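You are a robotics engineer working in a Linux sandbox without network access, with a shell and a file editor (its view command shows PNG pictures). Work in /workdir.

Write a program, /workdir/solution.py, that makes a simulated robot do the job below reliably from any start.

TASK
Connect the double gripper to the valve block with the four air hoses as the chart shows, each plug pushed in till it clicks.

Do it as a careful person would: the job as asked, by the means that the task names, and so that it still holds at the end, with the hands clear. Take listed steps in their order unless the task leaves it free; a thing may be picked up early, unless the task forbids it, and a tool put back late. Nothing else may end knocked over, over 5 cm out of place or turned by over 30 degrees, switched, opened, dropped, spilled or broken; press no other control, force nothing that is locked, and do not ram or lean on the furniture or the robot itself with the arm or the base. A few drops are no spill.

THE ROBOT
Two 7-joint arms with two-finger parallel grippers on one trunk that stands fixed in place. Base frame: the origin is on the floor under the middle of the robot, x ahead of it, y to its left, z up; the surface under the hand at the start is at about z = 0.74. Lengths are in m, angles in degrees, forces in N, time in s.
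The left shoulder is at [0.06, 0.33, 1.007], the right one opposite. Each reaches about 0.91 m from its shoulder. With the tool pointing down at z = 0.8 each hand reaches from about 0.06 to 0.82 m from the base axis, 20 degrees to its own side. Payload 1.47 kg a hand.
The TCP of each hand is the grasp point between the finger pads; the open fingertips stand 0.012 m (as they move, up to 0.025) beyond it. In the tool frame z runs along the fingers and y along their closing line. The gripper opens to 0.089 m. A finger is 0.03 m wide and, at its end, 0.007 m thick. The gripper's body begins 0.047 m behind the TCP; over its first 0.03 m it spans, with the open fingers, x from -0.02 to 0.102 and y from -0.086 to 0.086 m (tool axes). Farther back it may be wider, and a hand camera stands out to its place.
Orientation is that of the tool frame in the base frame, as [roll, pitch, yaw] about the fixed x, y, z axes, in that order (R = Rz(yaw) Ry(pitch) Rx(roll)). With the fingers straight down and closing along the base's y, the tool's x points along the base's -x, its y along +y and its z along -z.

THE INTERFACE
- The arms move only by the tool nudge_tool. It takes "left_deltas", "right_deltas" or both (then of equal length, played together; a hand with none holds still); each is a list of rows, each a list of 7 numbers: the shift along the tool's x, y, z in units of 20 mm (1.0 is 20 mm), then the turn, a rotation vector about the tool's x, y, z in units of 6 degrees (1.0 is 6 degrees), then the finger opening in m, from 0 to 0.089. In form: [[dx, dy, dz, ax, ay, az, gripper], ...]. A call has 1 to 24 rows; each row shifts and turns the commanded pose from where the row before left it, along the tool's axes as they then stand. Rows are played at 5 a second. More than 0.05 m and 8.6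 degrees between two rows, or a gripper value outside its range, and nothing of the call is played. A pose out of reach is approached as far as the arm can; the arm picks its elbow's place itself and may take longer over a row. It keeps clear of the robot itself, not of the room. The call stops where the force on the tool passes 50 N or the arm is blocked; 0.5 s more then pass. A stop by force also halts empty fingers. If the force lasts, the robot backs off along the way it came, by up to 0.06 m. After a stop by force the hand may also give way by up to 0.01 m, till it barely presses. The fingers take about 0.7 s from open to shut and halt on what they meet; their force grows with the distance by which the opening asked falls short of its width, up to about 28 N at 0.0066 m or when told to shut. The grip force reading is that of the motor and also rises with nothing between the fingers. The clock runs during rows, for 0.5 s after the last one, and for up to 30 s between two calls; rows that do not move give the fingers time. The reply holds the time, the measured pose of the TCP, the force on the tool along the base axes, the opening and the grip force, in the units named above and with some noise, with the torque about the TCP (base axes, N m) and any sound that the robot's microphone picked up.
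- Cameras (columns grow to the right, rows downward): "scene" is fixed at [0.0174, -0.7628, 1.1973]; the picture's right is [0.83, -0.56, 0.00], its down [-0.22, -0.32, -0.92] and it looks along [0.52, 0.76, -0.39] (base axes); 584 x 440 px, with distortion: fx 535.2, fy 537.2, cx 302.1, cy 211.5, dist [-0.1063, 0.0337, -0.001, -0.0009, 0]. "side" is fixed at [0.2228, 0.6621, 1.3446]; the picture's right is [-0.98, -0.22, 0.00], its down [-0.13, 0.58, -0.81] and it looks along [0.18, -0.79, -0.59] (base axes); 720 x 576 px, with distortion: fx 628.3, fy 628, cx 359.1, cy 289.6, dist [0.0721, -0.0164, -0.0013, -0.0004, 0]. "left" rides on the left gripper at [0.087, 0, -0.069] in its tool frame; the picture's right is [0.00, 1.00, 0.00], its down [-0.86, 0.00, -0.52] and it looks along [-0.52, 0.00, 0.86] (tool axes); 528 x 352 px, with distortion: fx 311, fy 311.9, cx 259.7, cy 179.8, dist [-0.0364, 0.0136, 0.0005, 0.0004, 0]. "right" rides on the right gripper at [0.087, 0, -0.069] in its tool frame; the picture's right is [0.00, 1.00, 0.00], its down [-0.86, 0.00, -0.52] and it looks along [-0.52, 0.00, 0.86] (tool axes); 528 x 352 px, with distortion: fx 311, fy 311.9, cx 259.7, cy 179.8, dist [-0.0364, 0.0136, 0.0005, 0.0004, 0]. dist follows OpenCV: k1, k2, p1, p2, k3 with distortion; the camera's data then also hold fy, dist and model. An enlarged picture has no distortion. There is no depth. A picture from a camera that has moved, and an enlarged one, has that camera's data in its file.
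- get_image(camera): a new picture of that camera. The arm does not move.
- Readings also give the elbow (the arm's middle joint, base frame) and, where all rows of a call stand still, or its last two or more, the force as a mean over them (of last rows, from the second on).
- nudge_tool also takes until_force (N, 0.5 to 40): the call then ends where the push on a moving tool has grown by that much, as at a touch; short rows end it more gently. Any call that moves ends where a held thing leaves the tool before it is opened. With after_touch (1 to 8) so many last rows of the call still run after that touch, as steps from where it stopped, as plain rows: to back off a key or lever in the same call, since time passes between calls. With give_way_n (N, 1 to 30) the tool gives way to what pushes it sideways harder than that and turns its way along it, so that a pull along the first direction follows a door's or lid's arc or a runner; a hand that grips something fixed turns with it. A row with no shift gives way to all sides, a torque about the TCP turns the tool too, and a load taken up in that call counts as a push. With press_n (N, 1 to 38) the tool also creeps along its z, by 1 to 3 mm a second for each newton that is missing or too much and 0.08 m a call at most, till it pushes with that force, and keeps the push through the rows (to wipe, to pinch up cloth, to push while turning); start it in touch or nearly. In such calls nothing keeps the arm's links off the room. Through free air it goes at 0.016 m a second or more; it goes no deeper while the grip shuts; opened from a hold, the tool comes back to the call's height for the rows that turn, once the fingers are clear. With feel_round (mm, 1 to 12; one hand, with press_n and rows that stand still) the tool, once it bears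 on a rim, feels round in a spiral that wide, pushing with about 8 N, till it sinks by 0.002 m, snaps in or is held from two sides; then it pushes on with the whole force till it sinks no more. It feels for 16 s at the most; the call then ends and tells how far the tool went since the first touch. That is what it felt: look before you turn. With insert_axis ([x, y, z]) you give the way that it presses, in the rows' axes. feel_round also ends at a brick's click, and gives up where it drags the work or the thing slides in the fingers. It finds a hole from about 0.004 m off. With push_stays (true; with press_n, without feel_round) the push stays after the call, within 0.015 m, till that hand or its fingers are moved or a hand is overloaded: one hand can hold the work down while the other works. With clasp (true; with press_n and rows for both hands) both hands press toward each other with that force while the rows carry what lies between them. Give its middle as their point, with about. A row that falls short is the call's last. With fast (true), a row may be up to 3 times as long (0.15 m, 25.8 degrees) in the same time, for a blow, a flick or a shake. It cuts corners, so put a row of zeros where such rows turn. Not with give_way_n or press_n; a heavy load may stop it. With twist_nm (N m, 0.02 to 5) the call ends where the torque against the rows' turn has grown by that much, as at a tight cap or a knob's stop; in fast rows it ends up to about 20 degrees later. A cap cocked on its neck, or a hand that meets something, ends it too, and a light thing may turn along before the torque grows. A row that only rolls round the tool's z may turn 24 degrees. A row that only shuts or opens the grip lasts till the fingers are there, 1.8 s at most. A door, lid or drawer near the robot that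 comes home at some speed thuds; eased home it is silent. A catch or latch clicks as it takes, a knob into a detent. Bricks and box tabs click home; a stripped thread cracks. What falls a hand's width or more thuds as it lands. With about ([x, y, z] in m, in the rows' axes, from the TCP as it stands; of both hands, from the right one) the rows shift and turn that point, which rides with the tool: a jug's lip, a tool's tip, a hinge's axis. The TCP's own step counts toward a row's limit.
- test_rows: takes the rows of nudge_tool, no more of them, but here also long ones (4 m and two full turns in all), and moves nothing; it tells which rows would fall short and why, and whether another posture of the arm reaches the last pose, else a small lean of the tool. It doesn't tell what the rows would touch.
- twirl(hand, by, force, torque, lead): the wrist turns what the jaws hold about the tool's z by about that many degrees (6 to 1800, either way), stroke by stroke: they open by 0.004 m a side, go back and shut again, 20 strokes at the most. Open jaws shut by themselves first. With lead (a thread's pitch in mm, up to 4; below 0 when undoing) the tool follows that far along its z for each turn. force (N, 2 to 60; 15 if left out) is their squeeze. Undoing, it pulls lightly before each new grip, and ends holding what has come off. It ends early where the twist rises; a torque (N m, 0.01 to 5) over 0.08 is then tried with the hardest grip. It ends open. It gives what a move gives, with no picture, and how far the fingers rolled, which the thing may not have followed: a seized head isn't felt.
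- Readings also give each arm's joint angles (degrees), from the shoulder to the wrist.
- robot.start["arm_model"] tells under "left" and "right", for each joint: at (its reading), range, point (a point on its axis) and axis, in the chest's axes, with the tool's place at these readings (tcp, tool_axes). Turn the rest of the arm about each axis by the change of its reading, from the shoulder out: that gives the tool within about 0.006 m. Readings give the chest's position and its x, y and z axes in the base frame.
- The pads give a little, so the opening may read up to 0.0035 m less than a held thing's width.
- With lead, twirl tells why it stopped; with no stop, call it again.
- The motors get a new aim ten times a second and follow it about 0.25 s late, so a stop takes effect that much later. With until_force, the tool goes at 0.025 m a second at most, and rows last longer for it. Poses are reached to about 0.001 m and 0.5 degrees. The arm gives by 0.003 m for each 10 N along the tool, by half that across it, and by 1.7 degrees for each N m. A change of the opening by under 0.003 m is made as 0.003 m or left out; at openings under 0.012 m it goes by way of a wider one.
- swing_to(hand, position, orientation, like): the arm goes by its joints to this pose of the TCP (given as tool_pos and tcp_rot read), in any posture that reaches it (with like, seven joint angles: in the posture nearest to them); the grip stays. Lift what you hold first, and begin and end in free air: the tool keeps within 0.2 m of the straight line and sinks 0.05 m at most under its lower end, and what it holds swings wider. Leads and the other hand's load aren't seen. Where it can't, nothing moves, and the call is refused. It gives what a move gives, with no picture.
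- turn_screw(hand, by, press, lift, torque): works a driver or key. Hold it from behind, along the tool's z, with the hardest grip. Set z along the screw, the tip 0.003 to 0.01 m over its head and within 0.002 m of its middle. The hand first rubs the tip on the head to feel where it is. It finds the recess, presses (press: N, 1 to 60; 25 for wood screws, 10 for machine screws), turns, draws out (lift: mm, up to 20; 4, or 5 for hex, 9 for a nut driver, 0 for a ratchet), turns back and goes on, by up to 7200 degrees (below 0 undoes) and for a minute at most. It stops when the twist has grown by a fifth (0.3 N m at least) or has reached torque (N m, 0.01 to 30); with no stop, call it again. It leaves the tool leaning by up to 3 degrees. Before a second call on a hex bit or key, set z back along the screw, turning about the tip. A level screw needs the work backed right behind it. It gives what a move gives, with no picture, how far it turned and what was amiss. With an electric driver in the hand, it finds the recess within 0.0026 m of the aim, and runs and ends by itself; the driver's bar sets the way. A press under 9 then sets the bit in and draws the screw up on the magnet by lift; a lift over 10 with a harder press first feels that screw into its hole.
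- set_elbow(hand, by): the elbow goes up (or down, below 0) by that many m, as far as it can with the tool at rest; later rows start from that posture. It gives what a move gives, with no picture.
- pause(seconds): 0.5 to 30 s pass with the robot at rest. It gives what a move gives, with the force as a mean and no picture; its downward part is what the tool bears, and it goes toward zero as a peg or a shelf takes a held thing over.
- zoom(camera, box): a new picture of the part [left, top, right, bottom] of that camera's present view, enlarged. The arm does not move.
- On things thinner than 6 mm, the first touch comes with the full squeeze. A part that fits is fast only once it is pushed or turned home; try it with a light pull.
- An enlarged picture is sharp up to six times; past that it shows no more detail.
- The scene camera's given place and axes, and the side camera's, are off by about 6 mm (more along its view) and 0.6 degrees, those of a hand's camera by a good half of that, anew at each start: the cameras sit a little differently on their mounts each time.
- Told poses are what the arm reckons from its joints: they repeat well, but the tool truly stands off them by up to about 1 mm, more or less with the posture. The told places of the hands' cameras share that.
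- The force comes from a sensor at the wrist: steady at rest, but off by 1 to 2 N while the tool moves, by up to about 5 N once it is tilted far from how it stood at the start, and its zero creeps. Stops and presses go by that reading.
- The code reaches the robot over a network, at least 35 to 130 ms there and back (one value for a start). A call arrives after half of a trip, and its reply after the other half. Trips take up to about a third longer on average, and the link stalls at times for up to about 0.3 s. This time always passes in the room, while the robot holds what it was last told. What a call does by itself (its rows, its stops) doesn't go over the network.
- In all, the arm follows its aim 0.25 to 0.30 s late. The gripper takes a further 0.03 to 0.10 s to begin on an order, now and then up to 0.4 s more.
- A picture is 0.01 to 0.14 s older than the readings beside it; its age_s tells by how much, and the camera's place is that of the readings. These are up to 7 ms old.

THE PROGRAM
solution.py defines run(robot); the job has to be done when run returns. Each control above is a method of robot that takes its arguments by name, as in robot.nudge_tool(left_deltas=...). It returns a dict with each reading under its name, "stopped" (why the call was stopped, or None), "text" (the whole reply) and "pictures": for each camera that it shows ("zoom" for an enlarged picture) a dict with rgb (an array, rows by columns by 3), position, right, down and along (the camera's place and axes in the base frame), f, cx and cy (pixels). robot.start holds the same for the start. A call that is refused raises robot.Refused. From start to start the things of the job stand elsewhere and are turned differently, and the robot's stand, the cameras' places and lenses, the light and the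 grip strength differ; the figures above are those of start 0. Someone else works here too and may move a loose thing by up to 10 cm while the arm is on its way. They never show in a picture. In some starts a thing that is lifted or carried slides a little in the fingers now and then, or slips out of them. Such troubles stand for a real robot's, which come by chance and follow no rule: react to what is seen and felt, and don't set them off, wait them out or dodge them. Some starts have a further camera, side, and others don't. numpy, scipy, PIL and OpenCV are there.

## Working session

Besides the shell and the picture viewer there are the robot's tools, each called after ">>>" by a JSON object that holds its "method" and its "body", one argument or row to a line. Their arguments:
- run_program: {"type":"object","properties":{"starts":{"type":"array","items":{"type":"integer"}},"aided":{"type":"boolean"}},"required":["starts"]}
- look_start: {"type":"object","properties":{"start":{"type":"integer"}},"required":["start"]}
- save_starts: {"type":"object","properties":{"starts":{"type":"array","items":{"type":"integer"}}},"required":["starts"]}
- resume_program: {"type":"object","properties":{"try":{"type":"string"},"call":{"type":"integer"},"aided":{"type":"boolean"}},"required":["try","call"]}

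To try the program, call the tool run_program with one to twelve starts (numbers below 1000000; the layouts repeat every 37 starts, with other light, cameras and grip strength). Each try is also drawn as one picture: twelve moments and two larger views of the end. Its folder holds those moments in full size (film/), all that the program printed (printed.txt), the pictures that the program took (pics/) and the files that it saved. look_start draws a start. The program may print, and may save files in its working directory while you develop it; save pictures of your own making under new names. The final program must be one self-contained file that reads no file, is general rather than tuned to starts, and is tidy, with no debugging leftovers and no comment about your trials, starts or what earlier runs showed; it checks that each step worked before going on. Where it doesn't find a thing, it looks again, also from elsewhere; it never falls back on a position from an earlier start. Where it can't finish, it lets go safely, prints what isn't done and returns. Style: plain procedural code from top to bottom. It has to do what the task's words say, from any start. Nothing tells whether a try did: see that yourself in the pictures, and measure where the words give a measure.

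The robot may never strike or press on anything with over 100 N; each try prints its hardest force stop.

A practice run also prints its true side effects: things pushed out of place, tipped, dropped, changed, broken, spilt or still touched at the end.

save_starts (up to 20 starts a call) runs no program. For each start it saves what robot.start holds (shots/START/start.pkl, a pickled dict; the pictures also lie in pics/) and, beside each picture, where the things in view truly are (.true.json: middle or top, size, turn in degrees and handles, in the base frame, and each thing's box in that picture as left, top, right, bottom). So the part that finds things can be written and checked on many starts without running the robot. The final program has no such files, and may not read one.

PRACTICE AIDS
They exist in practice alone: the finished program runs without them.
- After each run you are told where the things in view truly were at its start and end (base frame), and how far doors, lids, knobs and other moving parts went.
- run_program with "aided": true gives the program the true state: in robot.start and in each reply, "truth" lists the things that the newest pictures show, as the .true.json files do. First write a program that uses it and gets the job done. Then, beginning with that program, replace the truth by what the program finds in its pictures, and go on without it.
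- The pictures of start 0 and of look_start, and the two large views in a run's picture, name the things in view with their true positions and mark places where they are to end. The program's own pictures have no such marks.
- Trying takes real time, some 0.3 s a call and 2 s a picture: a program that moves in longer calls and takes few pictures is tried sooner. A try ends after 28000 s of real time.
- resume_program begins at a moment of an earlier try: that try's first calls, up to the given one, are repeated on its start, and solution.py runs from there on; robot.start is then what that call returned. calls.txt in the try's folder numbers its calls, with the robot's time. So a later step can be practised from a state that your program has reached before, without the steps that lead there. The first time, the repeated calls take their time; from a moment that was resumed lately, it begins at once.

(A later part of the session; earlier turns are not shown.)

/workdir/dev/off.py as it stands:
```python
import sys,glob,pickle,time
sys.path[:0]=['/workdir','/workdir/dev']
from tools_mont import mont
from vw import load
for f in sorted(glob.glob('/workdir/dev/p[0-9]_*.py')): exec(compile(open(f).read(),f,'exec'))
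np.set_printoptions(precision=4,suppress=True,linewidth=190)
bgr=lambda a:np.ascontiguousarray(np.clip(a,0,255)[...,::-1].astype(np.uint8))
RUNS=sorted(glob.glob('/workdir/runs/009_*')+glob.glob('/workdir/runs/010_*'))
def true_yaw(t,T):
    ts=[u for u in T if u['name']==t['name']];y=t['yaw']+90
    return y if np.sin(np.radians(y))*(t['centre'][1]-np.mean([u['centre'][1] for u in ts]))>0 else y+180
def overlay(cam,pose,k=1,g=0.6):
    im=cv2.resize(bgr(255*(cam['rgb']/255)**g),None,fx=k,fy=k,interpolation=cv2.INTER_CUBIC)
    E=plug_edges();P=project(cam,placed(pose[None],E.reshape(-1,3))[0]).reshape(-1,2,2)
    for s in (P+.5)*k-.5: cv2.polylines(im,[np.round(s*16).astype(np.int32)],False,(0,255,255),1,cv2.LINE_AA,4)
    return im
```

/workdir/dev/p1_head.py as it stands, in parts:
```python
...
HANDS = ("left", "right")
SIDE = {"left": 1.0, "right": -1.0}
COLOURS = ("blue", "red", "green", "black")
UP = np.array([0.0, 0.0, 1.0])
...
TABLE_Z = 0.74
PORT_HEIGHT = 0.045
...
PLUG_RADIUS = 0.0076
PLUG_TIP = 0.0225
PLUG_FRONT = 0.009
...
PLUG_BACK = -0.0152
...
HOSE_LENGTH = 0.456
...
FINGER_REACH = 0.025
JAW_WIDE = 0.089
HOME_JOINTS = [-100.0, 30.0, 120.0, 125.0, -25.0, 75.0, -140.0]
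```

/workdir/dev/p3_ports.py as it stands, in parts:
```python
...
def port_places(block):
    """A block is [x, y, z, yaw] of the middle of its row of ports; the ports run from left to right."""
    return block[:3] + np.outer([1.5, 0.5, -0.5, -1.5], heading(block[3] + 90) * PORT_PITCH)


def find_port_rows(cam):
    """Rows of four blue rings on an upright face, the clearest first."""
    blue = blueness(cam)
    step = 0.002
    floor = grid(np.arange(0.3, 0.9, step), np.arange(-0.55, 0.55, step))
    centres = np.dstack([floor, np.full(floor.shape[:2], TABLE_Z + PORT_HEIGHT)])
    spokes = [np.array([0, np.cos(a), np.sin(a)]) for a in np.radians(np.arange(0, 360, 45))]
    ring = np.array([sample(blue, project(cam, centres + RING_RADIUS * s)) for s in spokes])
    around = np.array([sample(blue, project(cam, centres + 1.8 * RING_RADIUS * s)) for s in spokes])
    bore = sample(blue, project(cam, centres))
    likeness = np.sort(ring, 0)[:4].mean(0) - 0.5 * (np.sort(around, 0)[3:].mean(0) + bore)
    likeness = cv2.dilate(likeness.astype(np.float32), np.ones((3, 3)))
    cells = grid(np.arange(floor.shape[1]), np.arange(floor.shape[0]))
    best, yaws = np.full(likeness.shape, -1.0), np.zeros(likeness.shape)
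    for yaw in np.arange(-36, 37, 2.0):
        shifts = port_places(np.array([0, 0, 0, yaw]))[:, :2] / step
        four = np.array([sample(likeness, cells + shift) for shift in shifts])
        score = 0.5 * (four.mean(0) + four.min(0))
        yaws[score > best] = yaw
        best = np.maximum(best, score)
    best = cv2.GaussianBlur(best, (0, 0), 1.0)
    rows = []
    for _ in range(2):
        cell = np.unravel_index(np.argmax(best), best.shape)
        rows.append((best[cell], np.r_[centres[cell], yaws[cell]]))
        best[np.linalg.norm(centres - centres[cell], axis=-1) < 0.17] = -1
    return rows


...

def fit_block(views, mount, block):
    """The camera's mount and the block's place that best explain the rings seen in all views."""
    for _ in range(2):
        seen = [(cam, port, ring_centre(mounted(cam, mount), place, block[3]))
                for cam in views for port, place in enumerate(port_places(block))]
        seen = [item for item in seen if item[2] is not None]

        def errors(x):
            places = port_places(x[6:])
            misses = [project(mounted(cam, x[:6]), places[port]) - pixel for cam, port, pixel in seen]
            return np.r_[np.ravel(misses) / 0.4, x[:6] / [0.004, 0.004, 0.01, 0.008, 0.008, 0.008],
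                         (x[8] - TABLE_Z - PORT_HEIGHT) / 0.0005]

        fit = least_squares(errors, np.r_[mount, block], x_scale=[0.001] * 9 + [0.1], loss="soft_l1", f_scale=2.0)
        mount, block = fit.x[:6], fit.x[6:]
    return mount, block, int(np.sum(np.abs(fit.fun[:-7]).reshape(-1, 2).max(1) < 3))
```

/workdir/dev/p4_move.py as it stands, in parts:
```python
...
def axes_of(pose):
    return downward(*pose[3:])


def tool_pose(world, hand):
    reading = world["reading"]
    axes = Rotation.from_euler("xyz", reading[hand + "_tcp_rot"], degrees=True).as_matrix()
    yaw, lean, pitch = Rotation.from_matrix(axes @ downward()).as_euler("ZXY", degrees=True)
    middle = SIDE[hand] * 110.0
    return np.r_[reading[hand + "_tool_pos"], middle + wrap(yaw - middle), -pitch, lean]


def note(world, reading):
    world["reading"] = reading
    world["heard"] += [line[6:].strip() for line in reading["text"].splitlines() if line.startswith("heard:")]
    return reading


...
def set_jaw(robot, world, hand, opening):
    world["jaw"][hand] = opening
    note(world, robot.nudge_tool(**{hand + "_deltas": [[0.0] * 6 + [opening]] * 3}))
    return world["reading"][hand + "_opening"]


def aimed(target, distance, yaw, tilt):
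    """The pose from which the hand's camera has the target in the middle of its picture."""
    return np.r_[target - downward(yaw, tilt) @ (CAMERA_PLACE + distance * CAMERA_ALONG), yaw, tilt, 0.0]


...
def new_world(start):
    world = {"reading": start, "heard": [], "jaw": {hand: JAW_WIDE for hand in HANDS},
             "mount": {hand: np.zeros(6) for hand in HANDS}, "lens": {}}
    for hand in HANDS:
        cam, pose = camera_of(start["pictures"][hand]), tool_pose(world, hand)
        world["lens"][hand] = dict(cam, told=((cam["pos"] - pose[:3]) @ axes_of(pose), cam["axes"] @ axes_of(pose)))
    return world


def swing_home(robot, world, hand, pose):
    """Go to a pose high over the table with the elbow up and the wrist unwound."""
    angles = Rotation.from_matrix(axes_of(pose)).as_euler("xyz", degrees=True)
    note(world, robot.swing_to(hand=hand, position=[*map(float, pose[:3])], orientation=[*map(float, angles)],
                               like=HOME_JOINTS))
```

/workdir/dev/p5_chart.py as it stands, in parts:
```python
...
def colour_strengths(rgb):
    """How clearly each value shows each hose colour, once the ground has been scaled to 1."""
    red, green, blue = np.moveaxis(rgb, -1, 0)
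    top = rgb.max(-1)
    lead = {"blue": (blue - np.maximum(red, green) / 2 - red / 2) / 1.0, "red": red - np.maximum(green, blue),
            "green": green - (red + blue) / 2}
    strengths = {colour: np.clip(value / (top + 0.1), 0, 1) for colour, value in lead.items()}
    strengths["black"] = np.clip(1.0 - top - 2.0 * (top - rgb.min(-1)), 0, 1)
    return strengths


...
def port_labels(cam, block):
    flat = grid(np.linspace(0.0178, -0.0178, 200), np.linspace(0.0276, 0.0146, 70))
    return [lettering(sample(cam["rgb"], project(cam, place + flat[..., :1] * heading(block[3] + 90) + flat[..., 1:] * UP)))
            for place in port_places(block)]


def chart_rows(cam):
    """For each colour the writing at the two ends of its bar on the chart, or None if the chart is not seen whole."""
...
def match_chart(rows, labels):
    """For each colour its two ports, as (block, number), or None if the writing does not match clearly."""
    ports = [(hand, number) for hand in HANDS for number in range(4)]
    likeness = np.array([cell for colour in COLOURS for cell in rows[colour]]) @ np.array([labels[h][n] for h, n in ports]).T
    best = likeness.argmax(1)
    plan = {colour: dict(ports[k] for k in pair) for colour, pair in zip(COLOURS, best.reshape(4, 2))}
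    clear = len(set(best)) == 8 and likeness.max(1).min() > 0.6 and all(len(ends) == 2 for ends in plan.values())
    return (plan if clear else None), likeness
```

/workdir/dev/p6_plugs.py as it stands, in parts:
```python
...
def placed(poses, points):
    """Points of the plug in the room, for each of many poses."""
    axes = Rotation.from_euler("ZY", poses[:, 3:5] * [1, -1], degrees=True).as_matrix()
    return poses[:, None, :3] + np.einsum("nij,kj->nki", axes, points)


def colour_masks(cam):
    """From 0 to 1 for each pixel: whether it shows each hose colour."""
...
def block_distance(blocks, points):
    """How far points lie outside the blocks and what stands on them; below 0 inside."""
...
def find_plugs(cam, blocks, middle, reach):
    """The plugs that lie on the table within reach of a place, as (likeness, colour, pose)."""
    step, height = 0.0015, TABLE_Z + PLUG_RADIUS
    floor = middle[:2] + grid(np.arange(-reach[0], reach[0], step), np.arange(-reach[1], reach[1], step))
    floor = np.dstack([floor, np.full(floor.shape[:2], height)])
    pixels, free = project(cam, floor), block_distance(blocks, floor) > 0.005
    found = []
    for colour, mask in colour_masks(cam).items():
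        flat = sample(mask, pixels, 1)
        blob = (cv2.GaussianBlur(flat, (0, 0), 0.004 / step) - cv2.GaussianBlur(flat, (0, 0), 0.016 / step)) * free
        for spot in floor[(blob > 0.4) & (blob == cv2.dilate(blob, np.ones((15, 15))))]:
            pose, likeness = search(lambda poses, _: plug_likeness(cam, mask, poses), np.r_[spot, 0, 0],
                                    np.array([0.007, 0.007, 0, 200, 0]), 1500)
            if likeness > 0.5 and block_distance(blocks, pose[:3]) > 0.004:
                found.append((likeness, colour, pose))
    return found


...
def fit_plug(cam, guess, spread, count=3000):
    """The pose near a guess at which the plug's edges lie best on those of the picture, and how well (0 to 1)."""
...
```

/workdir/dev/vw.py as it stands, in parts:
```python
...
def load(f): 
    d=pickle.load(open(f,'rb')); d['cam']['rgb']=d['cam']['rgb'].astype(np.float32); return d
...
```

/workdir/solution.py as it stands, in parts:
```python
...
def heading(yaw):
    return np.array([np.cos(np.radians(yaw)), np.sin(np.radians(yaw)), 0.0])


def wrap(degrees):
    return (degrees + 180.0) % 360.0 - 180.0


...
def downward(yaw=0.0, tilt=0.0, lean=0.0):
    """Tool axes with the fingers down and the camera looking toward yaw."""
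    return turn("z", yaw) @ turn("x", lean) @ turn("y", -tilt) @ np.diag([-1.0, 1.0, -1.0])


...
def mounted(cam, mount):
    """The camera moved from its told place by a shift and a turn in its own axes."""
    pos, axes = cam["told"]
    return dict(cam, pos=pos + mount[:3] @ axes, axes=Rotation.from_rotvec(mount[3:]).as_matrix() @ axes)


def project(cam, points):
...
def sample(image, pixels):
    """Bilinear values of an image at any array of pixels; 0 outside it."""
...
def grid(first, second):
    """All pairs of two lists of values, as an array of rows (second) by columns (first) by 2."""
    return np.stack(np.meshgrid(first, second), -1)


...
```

```bash
cd /workdir && python3 - <<'EOF'
s=open('dev/p1_head.py').read()
s=s.replace('''JAW_WIDE = 0.089
''','''JAW_WIDE = 0.089
JAW_CLEAR = 0.026
SHOULDER = np.array([0.06, 0.33])
ARM_REACH = 0.71
CARRY_Z = 0.855
HOVER_Z = 0.91
# The left half of the hand as boxes: a finger from its inner face, and the parts that keep their place.
FINGER_BOXES = np.array([[[-0.015, 0.0, 0.008], [0.015, 0.007, 0.025]],
                         [[-0.015, 0.0, -0.012], [0.015, 0.014, 0.008]],
                         [[-0.015, 0.0, -0.03], [0.015, 0.027, -0.016]]])
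HAND_BOXES = np.array([[[-0.013, 0.0, -0.07], [0.013, 0.066, -0.04]],
                       [[-0.025, 0.0, -0.075], [0.025, 0.06, -0.052]],
                       [[-0.037, 0.0, -0.14], [0.037, 0.06, -0.075]],
                       [[-0.065, 0.0, -0.14], [-0.03, 0.035, -0.075]],
                       [[0.03, 0.0, -0.14], [0.104, 0.02, -0.05]]])
''')
open('dev/p1_head.py','w').write(s)
s=open('dev/p5_chart.py').read()
s=s.replace("return (plan if clear else None), likeness","return plan if clear else None")
s=s.replace('''(blue - np.maximum(red, green) / 2 - red / 2) / 1.0''','''blue - (np.maximum(red, green) + red) / 2''')
open('dev/p5_chart.py','w').write(s)
s=open('dev/p3_ports.py').read()
s=s.replace('''def fit_block(views, mount, block):
    """The camera's mount and the block's place that best explain the rings seen in all views."""''','''def fit_block(views, mount, block, mount_known=False):
    """The camera's mount and the block's place that best explain the rings seen, and how many rings agree."""
    mount_play = np.full(6, 1e-6) if mount_known else np.array([0.004, 0.004, 0.01, 0.008, 0.008, 0.008])
    usual_mount, height_play = (mount, 0.01) if mount_known else (np.zeros(6), 0.0005)''')
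s=s.replace('''x[:6] / [0.004, 0.004, 0.01, 0.008, 0.008, 0.008],
                         (x[8] - TABLE_Z - PORT_HEIGHT) / 0.0005]''','''(x[:6] - usual_mount) / mount_play,
                         (x[8] - TABLE_Z - PORT_HEIGHT) / height_play]''')
open('dev/p3_ports.py','w').write(s)
s=open('dev/p4_move.py').read()
s=s.replace('''"mount": {hand: np.zeros(6) for hand in HANDS}, "lens": {}}''','''"mount": {hand: np.zeros(6) for hand in HANDS}, "lens": {}, "blocks": {}, "plan": {},
             "done": set(), "misses": []}''')
s=s.replace("middle = SIDE[hand] * 110.0","middle = SIDE[hand] * 130.0")
open('dev/p4_move.py','w').write(s)
EOF
cat > dev/p7_plan.py <<'EOF'


# ---------------------------------------------------------------- choosing a grasp

def other(hand):
    return HANDS[1 - HANDS.index(hand)]


def bench_middle(world):
    return (world["blocks"]["left"][:3] + world["blocks"]["right"][:3]) / 2


def seat(world, colour, side):
    """The pose of a plug that is home in its port."""
    block = world["blocks"][side]
    return np.r_[port_places(block)[world["plan"][colour][side]] - PLUG_FRONT * heading(block[3]), block[3], 0.0]


def box_points(boxes, spacing):
    """Points on the faces of boxes."""
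    points = []
    for low, high in boxes:
        lattice = np.array(list(itertools.product(*(np.linspace(a, b, int((b - a) / spacing) + 2) for a, b in zip(low, high)))))
        points.append(lattice[((lattice == low) | (lattice == high)).any(1)])
    return np.vstack(points)


def hand_points(jaw):
    half = np.vstack([box_points(FINGER_BOXES, 0.008) + [0, jaw / 2, 0], box_points(HAND_BOXES, 0.016)])
    return np.vstack([half, half * [1, -1, 1]])


def plug_distance(poses, points):
    """How far points lie outside the nearest of these plugs."""
    nearest = np.full(len(points), np.inf)
    for pose in poses:
        along = (points - pose[:3]) @ heading(pose[3])
        aside = np.linalg.norm(points - pose[:3] - np.outer(along, heading(pose[3])), axis=1)
        body = np.maximum(aside - PLUG_RADIUS, np.maximum(along - PLUG_FRONT, PLUG_BACK - along))
        nearest = np.minimum(nearest, np.minimum(body, np.maximum(aside - 0.004, np.abs(along) - PLUG_TIP)))
    return nearest


def clearance(world, points):
    """The least distance of points from the blocks and from the plugs that are home."""
    seated = [seat(world, *end) for end in world["done"]]
    return min(block_distance(world["blocks"], points).min(), plug_distance(seated, points).min())


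def in_reach(hand, place):
    return np.linalg.norm(place[:2] - SHOULDER * [1, SIDE[hand]]) < ARM_REACH


def wrist_yaw(hand, yaw):
    """The same heading within the half turn and more that this wrist has to its own side, or None."""
    outward = (SIDE[hand] * yaw + 20.0) % 360.0 - 20.0
    return SIDE[hand] * outward if outward < 280.0 else None


def grasp_pose(plug, grasp):
    """The pose that straddles a plug as deeply as the table, or a hose beside the plug, allows."""
    yaw = wrist_yaw(grasp["hand"], plug[3]) or 0.0
    axes = downward(yaw, grasp["tilt"], grasp["lean"])
    corner = 0.015 * abs(axes[2, 0]) + (grasp["jaw"] / 2 + 0.007) * abs(axes[2, 1])
    beyond = min(0.0056, (plug[2] - TABLE_Z - grasp["floor"] - corner) / -axes[2, 2])
    place = plug[:3] - grasp["behind"] * heading(yaw) + (beyond - FINGER_REACH) * axes[:, 2]
    return np.r_[place, yaw, grasp["tilt"], grasp["lean"]]


def clutter(view, pose, behind, jaw):
    """How much of the strips that the fingers come down on and sweep is taken by hoses or plugs."""
    cam, taken = view
    strips = [grid(np.linspace(-0.016, 0.016, 9) - behind, side * np.linspace(0.0115, jaw / 2 + 0.009, 7)) for side in (1, -1)]
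    flat = np.reshape(strips, (-1, 2))
    pixels = project(cam, placed(pose[None], np.c_[flat, np.full(len(flat), -0.004)])[0])
    return sample(taken, pixels).reshape(2, 7, 9).max(1).mean(1).max()


def best_grasp(world, plug, neighbours):
    """The cheapest way to take a plug that keeps the hand off the blocks, or None."""
    options = []
    for hand, behind, (tilt, lean), jaw in itertools.product(
            HANDS, (0.011, 0.003, -0.006), [(0, 0), (12, 0), (-12, 0)] + [(0, a * s) for a in (8, 15, 22) for s in (1, -1)],
            (JAW_CLEAR, 0.021)):
        if wrist_yaw(hand, plug["pose"][3]) is None or not in_reach(hand, plug["pose"]) or (lean and jaw == JAW_CLEAR):
            continue
        crowded = clutter(plug["view"], plug["pose"], behind, jaw)
        grasp = {"hand": hand, "behind": behind, "tilt": tilt, "lean": lean, "jaw": jaw,
                 "floor": 0.0005 if tilt or lean else 0.0062 if crowded > 0.25 else 0.002}
        grasp["cost"] = (4 * (hand != plug["side"]) + 2 * (behind != 0.011) + abs(tilt) / 12 + (lean / 12) ** 2
                         + 0.3 * (jaw != JAW_CLEAR) + crowded * (1.5 + abs(lean) / 6))
        options.append(grasp)
    best = None
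    for grasp in sorted(options, key=lambda grasp: grasp["cost"]):
        if best and best["cost"] <= grasp["cost"]:
            break
        pose = grasp_pose(plug["pose"], grasp)
        points = pose[:3] + hand_points(grasp["jaw"]) @ axes_of(pose).T
        if all(clearance(world, points + rise * UP) > 0.003 for rise in (0.0, 0.015, 0.03)):
            grasp["cost"] += 5 * (plug_distance(neighbours, points).min() < 0.001)
            best = grasp if not best or grasp["cost"] < best["cost"] else best
    return best
EOF
cat > dev/p8_job.py <<'EOF'


# ---------------------------------------------------------------- the steps of the job

def parked(hand):
    return np.r_[0.33, SIDE[hand] * 0.42, 1.08, 0.0, 0.0, 0.0]


def arrived(world, hand, pose, distance=0.004):
    miss = tool_pose(world, hand) - pose
    return np.linalg.norm(miss[:3]) < distance and np.abs(miss[3:]).max() < 3.0


def find_blocks(robot, world):
    """Look over the table until two rows of ports are seen."""
    for x, y, tilt in ((0.40, -0.03, 8), (0.48, -0.12, 12), (0.34, 0.06, 15), (0.52, 0.06, 0)):
        rows = []
        for hand in HANDS:
            swing_home(robot, world, hand, np.r_[x, y + SIDE[hand] * 0.17, 1.05, 0, tilt, 0])
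        for hand in HANDS:
            rows += find_port_rows(look(robot, world, hand))
        rows = [block for score, block in sorted(rows, key=lambda row: -row[0]) if score > 0.045]
        apart = [block for block in rows if np.linalg.norm(block[:2] - rows[0][:2]) > 0.17]
        if apart:
            world["blocks"] = dict(zip(HANDS, sorted([rows[0], apart[0]], key=lambda block: -block[1])))
            return True
    return False


def measure_block(robot, world, hand):
    """Measure this hand's block and camera against each other. Gives the port labels, or None if the rings disagree."""
    block, mount, views = world["blocks"][hand], np.zeros(6), []
    for distance, yaw, tilt in ((0.3, 0, 15), (0.21, 0, 38), (0.22, 45, 8), (0.19, 0, 0)):
        move(robot, world, {hand: [aimed(block[:3], distance, block[3] + SIDE[hand] * yaw, tilt)],
                            other(hand): [parked(other(hand))]})
        views.append(look(robot, world, hand))
        if len(views) == 1:
            block = find_port_rows(views[0], block)[0][1]
        mount, block, agreeing = fit_block(views, mount, block)
        if len(views) == 2:
            label_view = look(robot, world, hand, block[:3] + 0.01 * UP, 0.06)
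    labels = port_labels(mounted(label_view, mount), block)
    # Seen with the tool upright, as when plugging in, what is left of the camera's error cancels out.
    _, block, upright = fit_block(views[-1:], mount, block, mount_known=True)
    move(robot, world, {hand: [aimed(block[:3], 0.33, block[3], 0)]})
    log('block', hand, block, mount * 1000, agreeing, upright)
    if agreeing < 12 or upright < 3:
        return None
    world["blocks"][hand], world["mount"][hand] = block, mount
    return labels


def read_chart(robot, world, labels):
    for hand, aside, distance in (("right", -0.03, 0.42), ("right", -0.13, 0.45), ("left", 0.08, 0.45), ("left", 0.0, 0.5)):
        target = bench_middle(world) + [0.25, aside, 0.15]
        move(robot, world, {hand: [aimed(target, distance, 0, 25)], other(hand): [parked(other(hand))]})
        rows = chart_rows(look(robot, world, hand))
        world["plan"] = rows and match_chart(rows, labels)
        if world["plan"]:
            return True
    return False


def table_view(cam):
    """A picture with a mask of all that looks like a hose or a plug."""
    return cam, np.max(list(cam["masks"].values()), 0)


def survey(robot, world, attempt):
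    """Look at the whole table. Strikes out ports that are empty after all, and gives the plugs that lie loose."""
    middle = bench_middle(world)
    back, aside, tilt = ((0.19, 0.19, -10), (0.12, 0.3, -5), (0.27, 0.27, -10), (0.25, 0.13, 5))[attempt % 4]
    world["jaw"] = {hand: JAW_WIDE for hand in HANDS}
    move(robot, world, {hand: [np.r_[middle[0] - back, middle[1] + SIDE[hand] * aside, 1.1, 0, tilt, 0]] for hand in HANDS})
    found = []
    for hand in HANDS:
        cam = look(robot, world, hand)
        cam["masks"] = colour_masks(cam)
        world["views"][hand] = table_view(cam)
        dump('over_' + hand, cam, world)
        found += [(*item, world["views"][hand]) for item in find_plugs(cam, world["blocks"], middle - [0.135, 0, 0], (0.21, 0.5))]
    for colour, side in list(world["done"]):
        cam = world["views"][side][0]
        body = placed(seat(world, colour, side)[None], box_points([[[-0.009, -0.003, 0], [0.003, 0.003, 0.003]]], 0.003))[0]
        shown = sample(cam["masks"][colour], project(cam, body)).mean()
        if shown < 0.8: log('seat', colour, side, shown)
        if attempt % 4 == 0 and shown < 0.3:
            world["done"].remove((colour, side))
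    plugs = []
    for colour in COLOURS:
        sides, ends = [side for side in HANDS if (colour, side) not in world["done"]], []
        seated = [seat(world, colour, side) for side in HANDS if side not in sides]
        seen = [item for item in found if item[1] == colour]
        for likeness, _, pose, view in sorted(seen, key=lambda item: 0.1 * misses_at(world, item[2]) - item[0]):
            known = seated + [end["pose"] for end in ends]
            if all(np.linalg.norm(project(view[0], pose[:3]) - project(view[0], place[:3])) > 10 for place in known):
                ends.append({"colour": colour, "pose": pose, "view": view})
        ends = sorted(ends[:len(sides)], key=lambda end: -end["pose"][1])
        if len(ends) == 1 and len(sides) == 2:
            sides = ["left" if heading(ends[0]["pose"][3])[1] > 0 else "right"]
        for end, side in zip(ends, sides):
            far = seated + [another["pose"] for another in ends if another is not end]
            plugs.append(dict(end, side=side, far=far[0] if far else None))
    return plugs


def misses_at(world, pose):
    return sum(np.linalg.norm(pose[:2] - place[:2]) < 0.015 for place in world["misses"])


def holding(world, hand):
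    return 0.0125 < world["reading"][hand + "_opening"] < 0.0172


def let_go(robot, world, hand, jaw=JAW_CLEAR):
    """Open the fingers a little and draw them out upward."""
    set_jaw(robot, world, hand, jaw)
    pose = tool_pose(world, hand)
    clear = np.r_[pose[:3] - 0.025 * axes_of(pose)[:, 2], pose[3:]]
    move(robot, world, {hand: [clear, np.r_[clear[:2], max(HOVER_Z, clear[2]), clear[3:]]]}, step=0.03)


def pick_up(robot, world, plug, neighbours):
    """Look at a plug from above and from close by, take it and lift it. Gives the grasp, or None."""
    hand, pose = plug["grasp"]["hand"], plug["pose"]
    world["jaw"][hand] = JAW_CLEAR
    hover = np.r_[pose[:2] - 0.02 * heading(pose[3])[:2], HOVER_Z, wrist_yaw(hand, pose[3]), 0, 0]
    move(robot, world, {hand: [hover], other(hand): [parked(other(hand))]})
    if not arrived(world, hand, hover, 0.01):
        log('hover not reached', hover, tool_pose(world, hand), world["reading"]["stopped"])
        swing_home(robot, world, hand, parked(hand))
        return None
    cam = look(robot, world, hand, pose[:3], 0.06)
    cam["masks"] = colour_masks(cam)
    dump('hover', cam, world, guess=pose)
    seen = [item for item in find_plugs(cam, world["blocks"], pose, (0.035, 0.035)) if item[1] == plug["colour"]]
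    if seen:
        pose = max(seen, key=lambda item: item[0])[2]
    pose, match = fit_plug(cam, pose, np.array([0.005, 0.005, 0, 15, 0]))
    grasp = best_grasp(world, dict(plug, pose=pose, view=table_view(cam)), neighbours)
    log('hover', len(seen), pose, round(match, 2), grasp)
    if match < 0.45 or not grasp or grasp["hand"] != hand:
        return None

    world["jaw"][hand] = grasp["jaw"]
    goal = grasp_pose(pose, grasp)
    near = np.r_[goal[:3] - 0.033 * axes_of(goal)[:, 2], goal[3:]]
    if move(robot, world, {hand: [np.r_[near[:2], HOVER_Z, near[3:]], near]}, step=0.03, rest=2):
        cam = look(robot, world, hand, pose[:3], 0.04)
        dump('near', cam, world, guess=pose)
        pose, match = fit_plug(cam, pose + [0, 0, 0.003, 0, 0], np.array([0.008, 0.008, 0.006, 10, 10]))
        log('near', pose, round(match, 2))
        if pose[2] < TABLE_Z + PLUG_RADIUS + 0.003:
            pose, match = fit_plug(cam, np.r_[pose[:2], TABLE_Z + PLUG_RADIUS, pose[3], 0], np.array([0.004, 0.004, 0, 4, 0]))
        goal = grasp_pose(pose, grasp)
        if match > 0.45 and arrived(world, hand, near) and abs(goal[3] - near[3]) < 20:
            move(robot, world, {hand: [np.r_[goal[:3] - 0.018 * axes_of(goal)[:, 2], goal[3:]]]}, step=0.01)
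            move(robot, world, {hand: [goal]}, step=0.004, until_force=10)
            log('down', tool_pose(world, hand) - goal, world["reading"][hand + "_wrist_force"], world["reading"]["stopped"])
            set_jaw(robot, world, hand, 0.0)
            log('grip', world["reading"][hand + "_opening"], world["reading"][hand + "_grip_force"])
            if holding(world, hand) and move(robot, world, {hand: [goal + [0, 0, 0.03, 0, 0, 0]]}, step=0.01) and holding(world, hand):
                return grasp
    let_go(robot, world, hand, grasp["jaw"])
    return None


def carry(robot, world, hand, plug, goal):
    """Rise away from the blocks, giving the hose slack, and go over to a pose. True if the plug is still held."""
    pose = tool_pose(world, hand)
    high = np.r_[pose[:2] - 0.03 * heading(pose[3])[:2], CARRY_Z, pose[3], 0, 0]
    high[0] = min(high[0], bench_middle(world)[0] - 0.06)
    moved = move(robot, world, {hand: [high, np.r_[goal[:2], CARRY_Z, goal[3:]]]}, step=0.025)
    log('carry', moved, world["reading"]["stopped"], world["reading"][hand + "_opening"], world["reading"][hand + "_wrist_force"])
    return moved and holding(world, hand)


def held_plug(robot, world, hand):
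    """Where the plug is in the room, or None if it is not seen between the fingers."""
    pose = tool_pose(world, hand)
    cam = look(robot, world, hand, pose[:3] + axes_of(pose) @ [-0.014, 0, 0.018], 0.03)
    guess = np.r_[pose[:3] + axes_of(pose) @ [-0.011, 0, 0.0195], pose[3], pose[4]]
    plug, match = fit_plug(cam, guess, np.array([0.012, 0.003, 0.01, 1, 28]), 9000)
    dump('held', cam, world, fit=plug)
    log('held', (plug - guess) * [1000, 1000, 1000, 1, 1], round(match, 2))
    return plug if match > 0.5 else None


def plug_in(robot, world, hand, plug):
    """Line the held plug up with its port and push until it clicks."""
    home = seat(world, plug["colour"], hand)
    inward = heading(home[3])
    ready = np.r_[home[:3] - 0.047 * inward + 0.0195 * UP, home[3], 0, 0]
    if not carry(robot, world, hand, plug, ready):
        return False
    for _ in range(3):
        if not move(robot, world, {hand: [ready]}, step=0.015, rest=2) or not holding(world, hand):
            return False
        held, pose = held_plug(robot, world, hand), tool_pose(world, hand)
        if held is None or abs(held[4] - pose[4]) > 15:
            return False
        tilt = pose[4] - held[4] if abs(held[4] - pose[4]) > 3 else 0.0
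        axes = downward(home[3], tilt)
        tip = (placed(held[None], np.array([[PLUG_TIP, 0, 0]]))[0, 0] - pose[:3]) @ axes_of(pose)
        goal = np.r_[home[:3] + PLUG_TIP * inward - axes @ tip, home[3], tilt, 0]
        gap = block_distance(world["blocks"], goal[:3] + hand_points(2 * PLUG_RADIUS) @ axes.T).min()
        log('gap', gap, tip, tilt)
        if gap < -0.003:
            return False
        for before in (0.022, 0.017):
            move(robot, world, {hand: [np.r_[goal[:3] - before * inward, goal[3:]]]}, step=0.004, rest=2)
        log('lined', (tool_pose(world, hand) - goal) * [1000, 1000, 1000, 1, 1, 1])
        world["heard"].clear()
        note(world, robot.nudge_tool(**{hand + "_deltas": [[0.0] * 7] * 8}, press_n=28, feel_round=5,
                                     insert_axis=[*map(float, inward @ axes)]))
        log('pushed', (tool_pose(world, hand) - goal) * [1000, 1000, 1000, 1, 1, 1], world["heard"], world["reading"][hand + "_wrist_force"],
            [line for line in world["reading"]["text"].splitlines() if "first touch" in line], world["reading"]["stopped"])
        if any("snap" in sound or "click" in sound for sound in world["heard"]):
            let_go(robot, world, hand)
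            return True
        pose = tool_pose(world, hand)
        move(robot, world, {hand: [np.r_[pose[:3] - 0.022 * inward, pose[3:]]]}, step=0.004)
    return False


def free_spot(world, plug, hand):
    """A bare place on the table, near the hand and within the hose's reach, with the stem turned to the plug's side."""
    middle, here = bench_middle(world), tool_pose(world, hand)
    best = (np.inf, None)
    for back, aside in itertools.product(np.arange(0.11, 0.271, 0.02), np.arange(-0.34, 0.341, 0.02)):
        place = np.r_[middle[0] - back, middle[1] + aside, TABLE_Z + PLUG_RADIUS]
        away = place - (plug["far"][:3] if plug["far"] is not None else middle)
        yaw = SIDE[hand] * np.clip(SIDE[hand] * wrap(np.degrees(np.arctan2(away[1], away[0])) - SIDE[plug["side"]] * 90) + SIDE[hand] * SIDE[plug["side"]] * 90, -10, 150)
        cam, taken = world["views"]["left" if aside > 0 else "right"]
        crowded = sample(taken, project(cam, place + np.dstack([grid(*[np.linspace(-0.03, 0.03, 21)] * 2), np.zeros((21, 21))])), 1).mean()
        cost = np.linalg.norm(place[:2] - here[:2]) + 3 * crowded + 10 * max(0, np.linalg.norm(away) - HOSE_LENGTH)
        if in_reach(hand, place) and in_reach(plug["side"], place) and cost < best[0]:
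            best = (cost, np.r_[place[:2] - 0.011 * heading(yaw)[:2], TABLE_Z + FINGER_REACH + 0.002, yaw, 0, 0])
    return best[1]


def lay_down(robot, world, hand, plug):
    spot = free_spot(world, plug, hand)
    log('lay', spot)
    if world["reading"][hand + "_opening"] > 0.002 and carry(robot, world, hand, plug, spot):
        move(robot, world, {hand: [spot + [0, 0, 0.02, 0, 0, 0]]}, step=0.02)
        move(robot, world, {hand: [spot]}, step=0.004, until_force=3)
    let_go(robot, world, hand)


def pull_clear(robot, world, hand, plug):
    """Draw the hose's far end away from the blocks by pulling this end toward the robot."""
    far = plug["far"]
    x = max(0.24, bench_middle(world)[0] - 0.36)
    y = far[1] + SIDE[plug["side"]] * np.sqrt((HOSE_LENGTH + 0.15) ** 2 - (far[0] - x) ** 2)
    yaw = wrist_yaw(hand, np.degrees(np.arctan2(y - far[1], x - far[0])))
    log('pull', x, y, yaw)
    carry(robot, world, hand, plug, np.r_[x, y, CARRY_Z, yaw, 0, 0])
    plug["far"] = far + 0.11 * np.r_[heading(yaw), 0, 0]


def next_plug(world, plugs):
    """The plug to take next. Those by the blocks come first, since connected hoses will hang over that place."""
    middle = bench_middle(world)
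    for plug in plugs:
        plug["neighbours"] = [another["pose"] for another in plugs if another is not plug]
        plug["grasp"] = best_grasp(world, plug, plug["neighbours"])
        plug["stuck"] = not plug["grasp"] or misses_at(world, plug["pose"]) >= 2
    for plug in plugs:
        plug["pull"] = any(end["stuck"] for end in plugs if end["colour"] == plug["colour"] and end is not plug)
        outside = max(0.0, abs(plug["pose"][1] - middle[1]) - 0.2)
        plug["urge"] = (-10.0 * (middle[0] - plug["pose"][0]) - 25.0 * outside + 10.0 * plug["pull"]
                        - 3.0 * misses_at(world, plug["pose"]))
        if plug["grasp"]:
            plug["urge"] += 5.0 * bool(plug["grasp"]["lean"]) - plug["grasp"]["cost"]
    log('plugs', [(p["colour"], p["side"][0], int((middle[0] - p["pose"][0]) * 1000), int((p["pose"][1] - middle[1]) * 1000), int(wrap(p["pose"][3])),
                   p["grasp"] and round(float(p["grasp"]["cost"]), 1)) for p in plugs])
    return max((plug for plug in plugs if plug["grasp"]), key=lambda plug: plug["urge"], default=None)


def connect_hoses(robot, world):
    fruitless = 0
    for _ in range(40):
        plugs = survey(robot, world, fruitless)
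        if len(world["done"]) == 8 or fruitless > 7:
            return
        plug = next_plug(world, plugs)
        fruitless = 0 if plug else fruitless + 1
        if not plug:
            continue
        log('== take', world["reading"]["time"], plug["colour"], plug["side"], plug["pull"])
        hand, grasp = plug["grasp"]["hand"], pick_up(robot, world, plug, plug["neighbours"])
        if not grasp:
            world["misses"].append(plug["pose"])
            continue
        if plug["pull"]:
            pull_clear(robot, world, hand, plug)
        if not plug["pull"] and hand == plug["side"] and grasp["behind"] > 0.01 and plug_in(robot, world, hand, plug):
            world["done"].add((plug["colour"], hand))
        else:
            lay_down(robot, world, hand, plug)


def run(robot):
    world = new_world(robot.start)
    if not find_blocks(robot, world):
        print("Not done: the ports were not found.")
        return
    labels = {hand: measure_block(robot, world, hand) for hand in HANDS}
    if not all(labels.values()) or not read_chart(robot, world, labels):
        print("Not done: the chart could not be read.")
        return
    connect_hoses(robot, world)
    print("done", len(world["done"]), world["reading"]["time"])
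EOF
python3 - <<'EOF'
s=open('/workdir/dev/p3_ports.py').read()
s=s.replace('''def find_port_rows(cam):
    """Rows of four blue rings on an upright face, the clearest first."""''','''def find_port_rows(cam, near=None):
    """Rows of four blue rings on an upright face, anywhere or near a given block, the clearest first."""''')
s=s.replace('''    rows = []
    for _ in range(2):
        cell''','''    if near is not None:
        best[np.linalg.norm(centres - near[:3], axis=-1) > 0.09] = -1
    rows = []
    for _ in range(2):
        cell''')
open('/workdir/dev/p3_ports.py','w').write(s)
s=open('/workdir/dev/p4_move.py').read()
s=s.replace('''"done": set(), "misses": []}''','''"views": {}, "done": set(), "misses": []}''')
open('/workdir/dev/p4_move.py','w').write(s)
s=open('/workdir/dev/p6_plugs.py').read()
s=s.replace("for colour, mask in colour_masks(cam).items():",'for colour, mask in cam["masks"].items():')
open('/workdir/dev/p6_plugs.py','w').write(s)
EOF
cat > dev/dbg.py <<'EOF'


import pickle
np.set_printoptions(precision=4,suppress=True,linewidth=250)
COUNT=[0]
def dump(name,cam,world,**more):
    r=world['reading'];COUNT[0]+=1
    c={k:v for k,v in cam.items() if k!='masks'};c['rgb']=cam['rgb'].astype(np.uint8)
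    pickle.dump(dict(cam=c,reading={k:v for k,v in r.items() if k not in('pictures','arm_model')},
        mount=dict(world['mount']),blocks=world.get('blocks'),done=set(world['done']),plan=world['plan'],**more),open('%03d_%s.pkl'%(COUNT[0],name),'wb'))
def log(*a):
    with open('log.txt','a') as f: print(*a,file=f)
EOF
cat > dev/build.sh <<'EOF'
cd /workdir && cat dev/p[0-9]_*.py dev/dbg.py $* > solution.py && python3 -c "import solution" && wc -l solution.py
EOF
sed -i "s#^np.set_printoptions#log=lambda *a:None\ndump=lambda *a,**k:None\nnp.set_printoptions#" dev/off.py
cat > dev/t8.py <<'EOF'
exec(open('/workdir/dev/off.py').read())
log=print
for R in RUNS:
    D={h:load(R+f'/over_{h}.pkl') for h in HANDS}
    world=dict(blocks=D['left']['blocks'],views={},done=set(),misses=[],plan=None)
    move=lambda *a,**k:True
    look=lambda r,w,h:D[h]['cam']
    t0=time.time();P=survey(None,world,0);p=next_plug(world,P)
    print(R[-8:],round(time.time()-t0,1),p['colour'],p['side'],p['pull'],p['grasp'])
EOF
sh dev/build.sh; python3 dev/t8.py
```

```text
920 solution.py
plugs [('blue', 'l', 47, 288, 90, 0.3), ('blue', 'r', 30, -211, -89, 3.4), ('red', 'l', 92, 380, 84, 0.0), ('red', 'r', 108, -124, -90, 0.0), ('green', 'l', 17, 342, 95, 0.3), ('green', 'r', 61, -137, -68, 1.0), ('black', 'l', 198, 167, 96, 0.0), ('black', 'r', 142, -332, -79, 0.0)]
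_start11 2.2 green right False {'hand': 'right', 'behind': 0.011, 'tilt': 0, 'lean': 8, 'jaw': 0.021, 'floor': 0.0005, 'cost': np.float64(1.0212781429290771)}
plugs [('blue', 'l', 146, 375, 97, 0.0), ('blue', 'r', 35, -109, -87, 4.5), ('red', 'l', 199, 182, 85, 0.0), ('red', 'r', 237, -315, -93, 0.0), ('green', 'l', 10, 274, 94, 1.6), ('green', 'r', 100, -204, -89, 0.0), ('black', 'l', 67, 247, 53, 0.0), ('black', 'r', 164, -223, -96, 0.0)]
0_start1 2.3 green left False {'hand': 'left', 'behind': 0.011, 'tilt': 0, 'lean': -8, 'jaw': 0.021, 'floor': 0.0005, 'cost': np.float64(1.6420631408691406)}
plugs [('blue', 'l', 34, 169, 100, 8.5), ('blue', 'r', 83, -324, -90, 0.0), ('red', 'l', 236, 259, 90, 0.0), ('red', 'r', 261, -242, -90, 0.0), ('green', 'l', 15, 309, 86, 0.3), ('green', 'r', 107, -163, -130, 0.2), ('black', 'l', 81, 359, 92, 0.1), ('black', 'r', 31, -133, -108, 6.1)]
_start16 5.5 green right False {'hand': 'right', 'behind': 0.011, 'tilt': 0, 'lean': 0, 'jaw': 0.026, 'floor': 0.002, 'cost': np.float64(0.17564959824085236)}
plugs [('blue', 'l', 49, 150, 84, 2.9), ('blue', 'r', 113, -344, -98, 0.1), ('red', 'l', 215, 263, 83, 0.0), ('red', 'r', 252, -235, -96, 0.0), ('green', 'l', -11, 353, 76, 0.3), ('green', 'r', 69, -147, -94, 2.5), ('black', 'l', 107, 291, 96, 0.0), ('black', 'r', 59, -201, -90, 1.0)]
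_start28 3.1 black right False {'hand': 'right', 'behind': 0.011, 'tilt': 0, 'lean': 8, 'jaw': 0.021, 'floor': 0.0005, 'cost': np.float64(1.0291229486465454)}
plugs [('blue', 'l', 120, 164, 95, 0.0), ('blue', 'r', 47, -333, -79, 0.1), ('red', 'l', 223, 327, 90, 0.0), ('red', 'r', 201, -176, -85, 0.0), ('green', 'l', 112, 232, 89, 0.0), ('green', 'r', 107, -269, -84, 5.8), ('black', 'l', 172, 256, 102, 0.0), ('black', 'r', 94, -240, -93, 1.1)]
_start36 1.8 blue left False {'hand': 'left', 'behind': 0.011, 'tilt': 0, 'lean': 0, 'jaw': 0.026, 'floor': 0.002, 'cost': np.float64(0.02606150135397911)}
plugs [('blue', 'l', 153, 168, 101, 1.2), ('blue', 'r', 29, -315, -73, 0.1), ('red', 'l', 163, 363, 76, 0.0), ('red', 'r', 254, -128, -100, 0.0), ('green', 'l', 73, 339, 89, 0.0), ('green', 'r', 15, -153, -66, None), ('black', 'l', 162, 263, 88, 0.7), ('black', 'r', 169, -236, -87, 0.0)]
0_start5 2.3 green left True {'hand': 'left', 'behind': 0.011, 'tilt': 0, 'lean': 0, 'jaw': 0.026, 'floor': 0.002, 'cost': np.float64(0.031862370669841766)}
plugs [('blue', 'l', 43, 152, 103, 3.6), ('blue', 'r', 85, -327, -76, 0.0), ('red', 'l', 204, 161, 84, 1.5), ('red', 'r', 229, -339, -91, 0.0), ('green', 'l', 104, 288, 101, 0.0), ('green', 'r', 30, -207, -80, 4.3), ('black', 'l', 197, 316, 82, 0.0), ('black', 'r', 254, -183, -94, 0.0)]
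0_start9 2.2 blue left False {'hand': 'left', 'behind': 0.011, 'tilt': 0, 'lean': -15, 'jaw': 0.021, 'floor': 0.0005, 'cost': np.float64(3.6192877292633057)}
```

>>> {"method": "run_program", "body": {
  "starts": [0,11],
  "aided": true
}}

```text
start 0: the program ran to its end; ended at 351 s after 199 calls; force stops 0; side effects: none; picture: runs/011_start0/film.png
truly, at the start (base frame, m): blue air hose middle [0.406, -0.114, 0.743]; blue hose plug middle [0.399, 0.137, 0.748], turned -178.0 degrees; blue hose plug middle [0.413, -0.365, 0.748], turned -178.0 degrees; red air hose middle [0.294, -0.027, 0.743]; red hose plug middle [0.277, 0.223, 0.748], turned -176.0 degrees; red hose plug middle [0.312, -0.278, 0.748], turned -176.0 degrees; green air hose middle [0.504, -0.051, 0.743]; green hose plug middle [0.5, 0.2, 0.748], turned -179.0 degrees; green hose plug middle [0.509, -0.302, 0.748], turned -179.0 degrees; black air hose middle [0.366, 0.006, 0.743]; black hose plug middle [0.363, 0.257, 0.748], turned -179.0 degrees; black hose plug middle [0.369, -0.245, 0.748], turned -179.0 degrees
truly, at the end (base frame, m): blue air hose middle [0.425, -0.042, 0.759]; blue hose plug middle [0.531, 0.12, 0.785], turned 90.0 degrees; blue hose plug middle [0.531, -0.18, 0.785], turned -90.0 degrees; red air hose middle [0.405, -0.013, 0.764]; red hose plug middle [0.531, 0.08, 0.785], turned 91.0 degrees; red hose plug middle [0.531, -0.1, 0.785], turned -90.0 degrees; green air hose middle [0.454, -0.059, 0.76]; green hose plug middle [0.531, 0.04, 0.785], turned 90.0 degrees; green hose plug middle [0.531, -0.22, 0.785], turned 92.0 degrees; black air hose middle [0.404, -0.069, 0.761]; black hose plug middle [0.531, 0.0, 0.785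], turned 90.0 degrees; black hose plug middle [0.531, -0.14, 0.785], turned -90.0 degrees
truly, parts that move: brown sample box lid flap turns from 90 (shut) to 0 (open) degrees: 0 at the start, 0 to 0 on the way, 0 at the end; brown sample box right lid wing turns from 90 (shut) to 0 (open) degrees: 0 at the start, 0 to 0 on the way, 0 at the end
done 8 350.1

start 11: the program ran to its end; ended at 385 s after 235 calls; force stops 0; side effects: none; picture: runs/011_start11/film.png
truly, at the start (base frame, m): blue air hose middle [0.606, -0.111, 0.743]; blue hose plug middle [0.592, 0.139, 0.748], turned -179.0 degrees; blue hose plug middle [0.609, -0.362, 0.748], turned -178.0 degrees; red air hose middle [0.538, -0.021, 0.743]; red hose plug middle [0.547, 0.23, 0.748], turned 178.0 degrees; red hose plug middle [0.529, -0.272, 0.748], turned 178.0 degrees; green air hose middle [0.593, -0.048, 0.744]; green hose plug middle [0.622, 0.191, 0.748], turned -169.0 degrees; green hose plug middle [0.578, -0.287, 0.748], turned -159.0 degrees; black air hose middle [0.468, -0.231, 0.743]; black hose plug middle [0.44, 0.019, 0.748], turned -174.0 degrees; black hose plug middle [0.496, -0.48, 0.748], turned -174.0 degrees
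truly, at the end (base frame, m): blue air hose middle [0.522, -0.128, 0.761]; blue hose plug middle [0.631, 0.02, 0.785], turned 90.0 degrees; blue hose plug middle [0.631, -0.28, 0.785], turned -90.0 degrees; red air hose middle [0.515, -0.081, 0.761]; red hose plug middle [0.631, -0.02, 0.785], turned 91.0 degrees; red hose plug middle [0.631, -0.2, 0.785], turned -90.0 degrees; green air hose middle [0.539, -0.165, 0.769]; green hose plug middle [0.631, -0.06, 0.785], turned -89.0 degrees; green hose plug middle [0.63, -0.32, 0.785], turned -89.0 degrees; black air hose middle [0.504, -0.166, 0.762]; black hose plug middle [0.631, -0.1, 0.785], turned 90.0 degrees; black hose plug middle [0.631, -0.24, 0.785], turned -90.0 degrees
truly, parts that move: brown sample box lid flap turns from 90 (shut) to 0 (open) degrees: 0 at the start, 0 to 0 on the way, 0 at the end; brown sample box right lid wing turns from 90 (shut) to 0 (open) degrees: 0 at the start, 0 to 0 on the way, 0 at the end; brown sample box lid turns from 90 (shut) to 0 (open) degrees: 0 at the start, 0 to 0 on the way, 0 at the end
done 7 384.5
```

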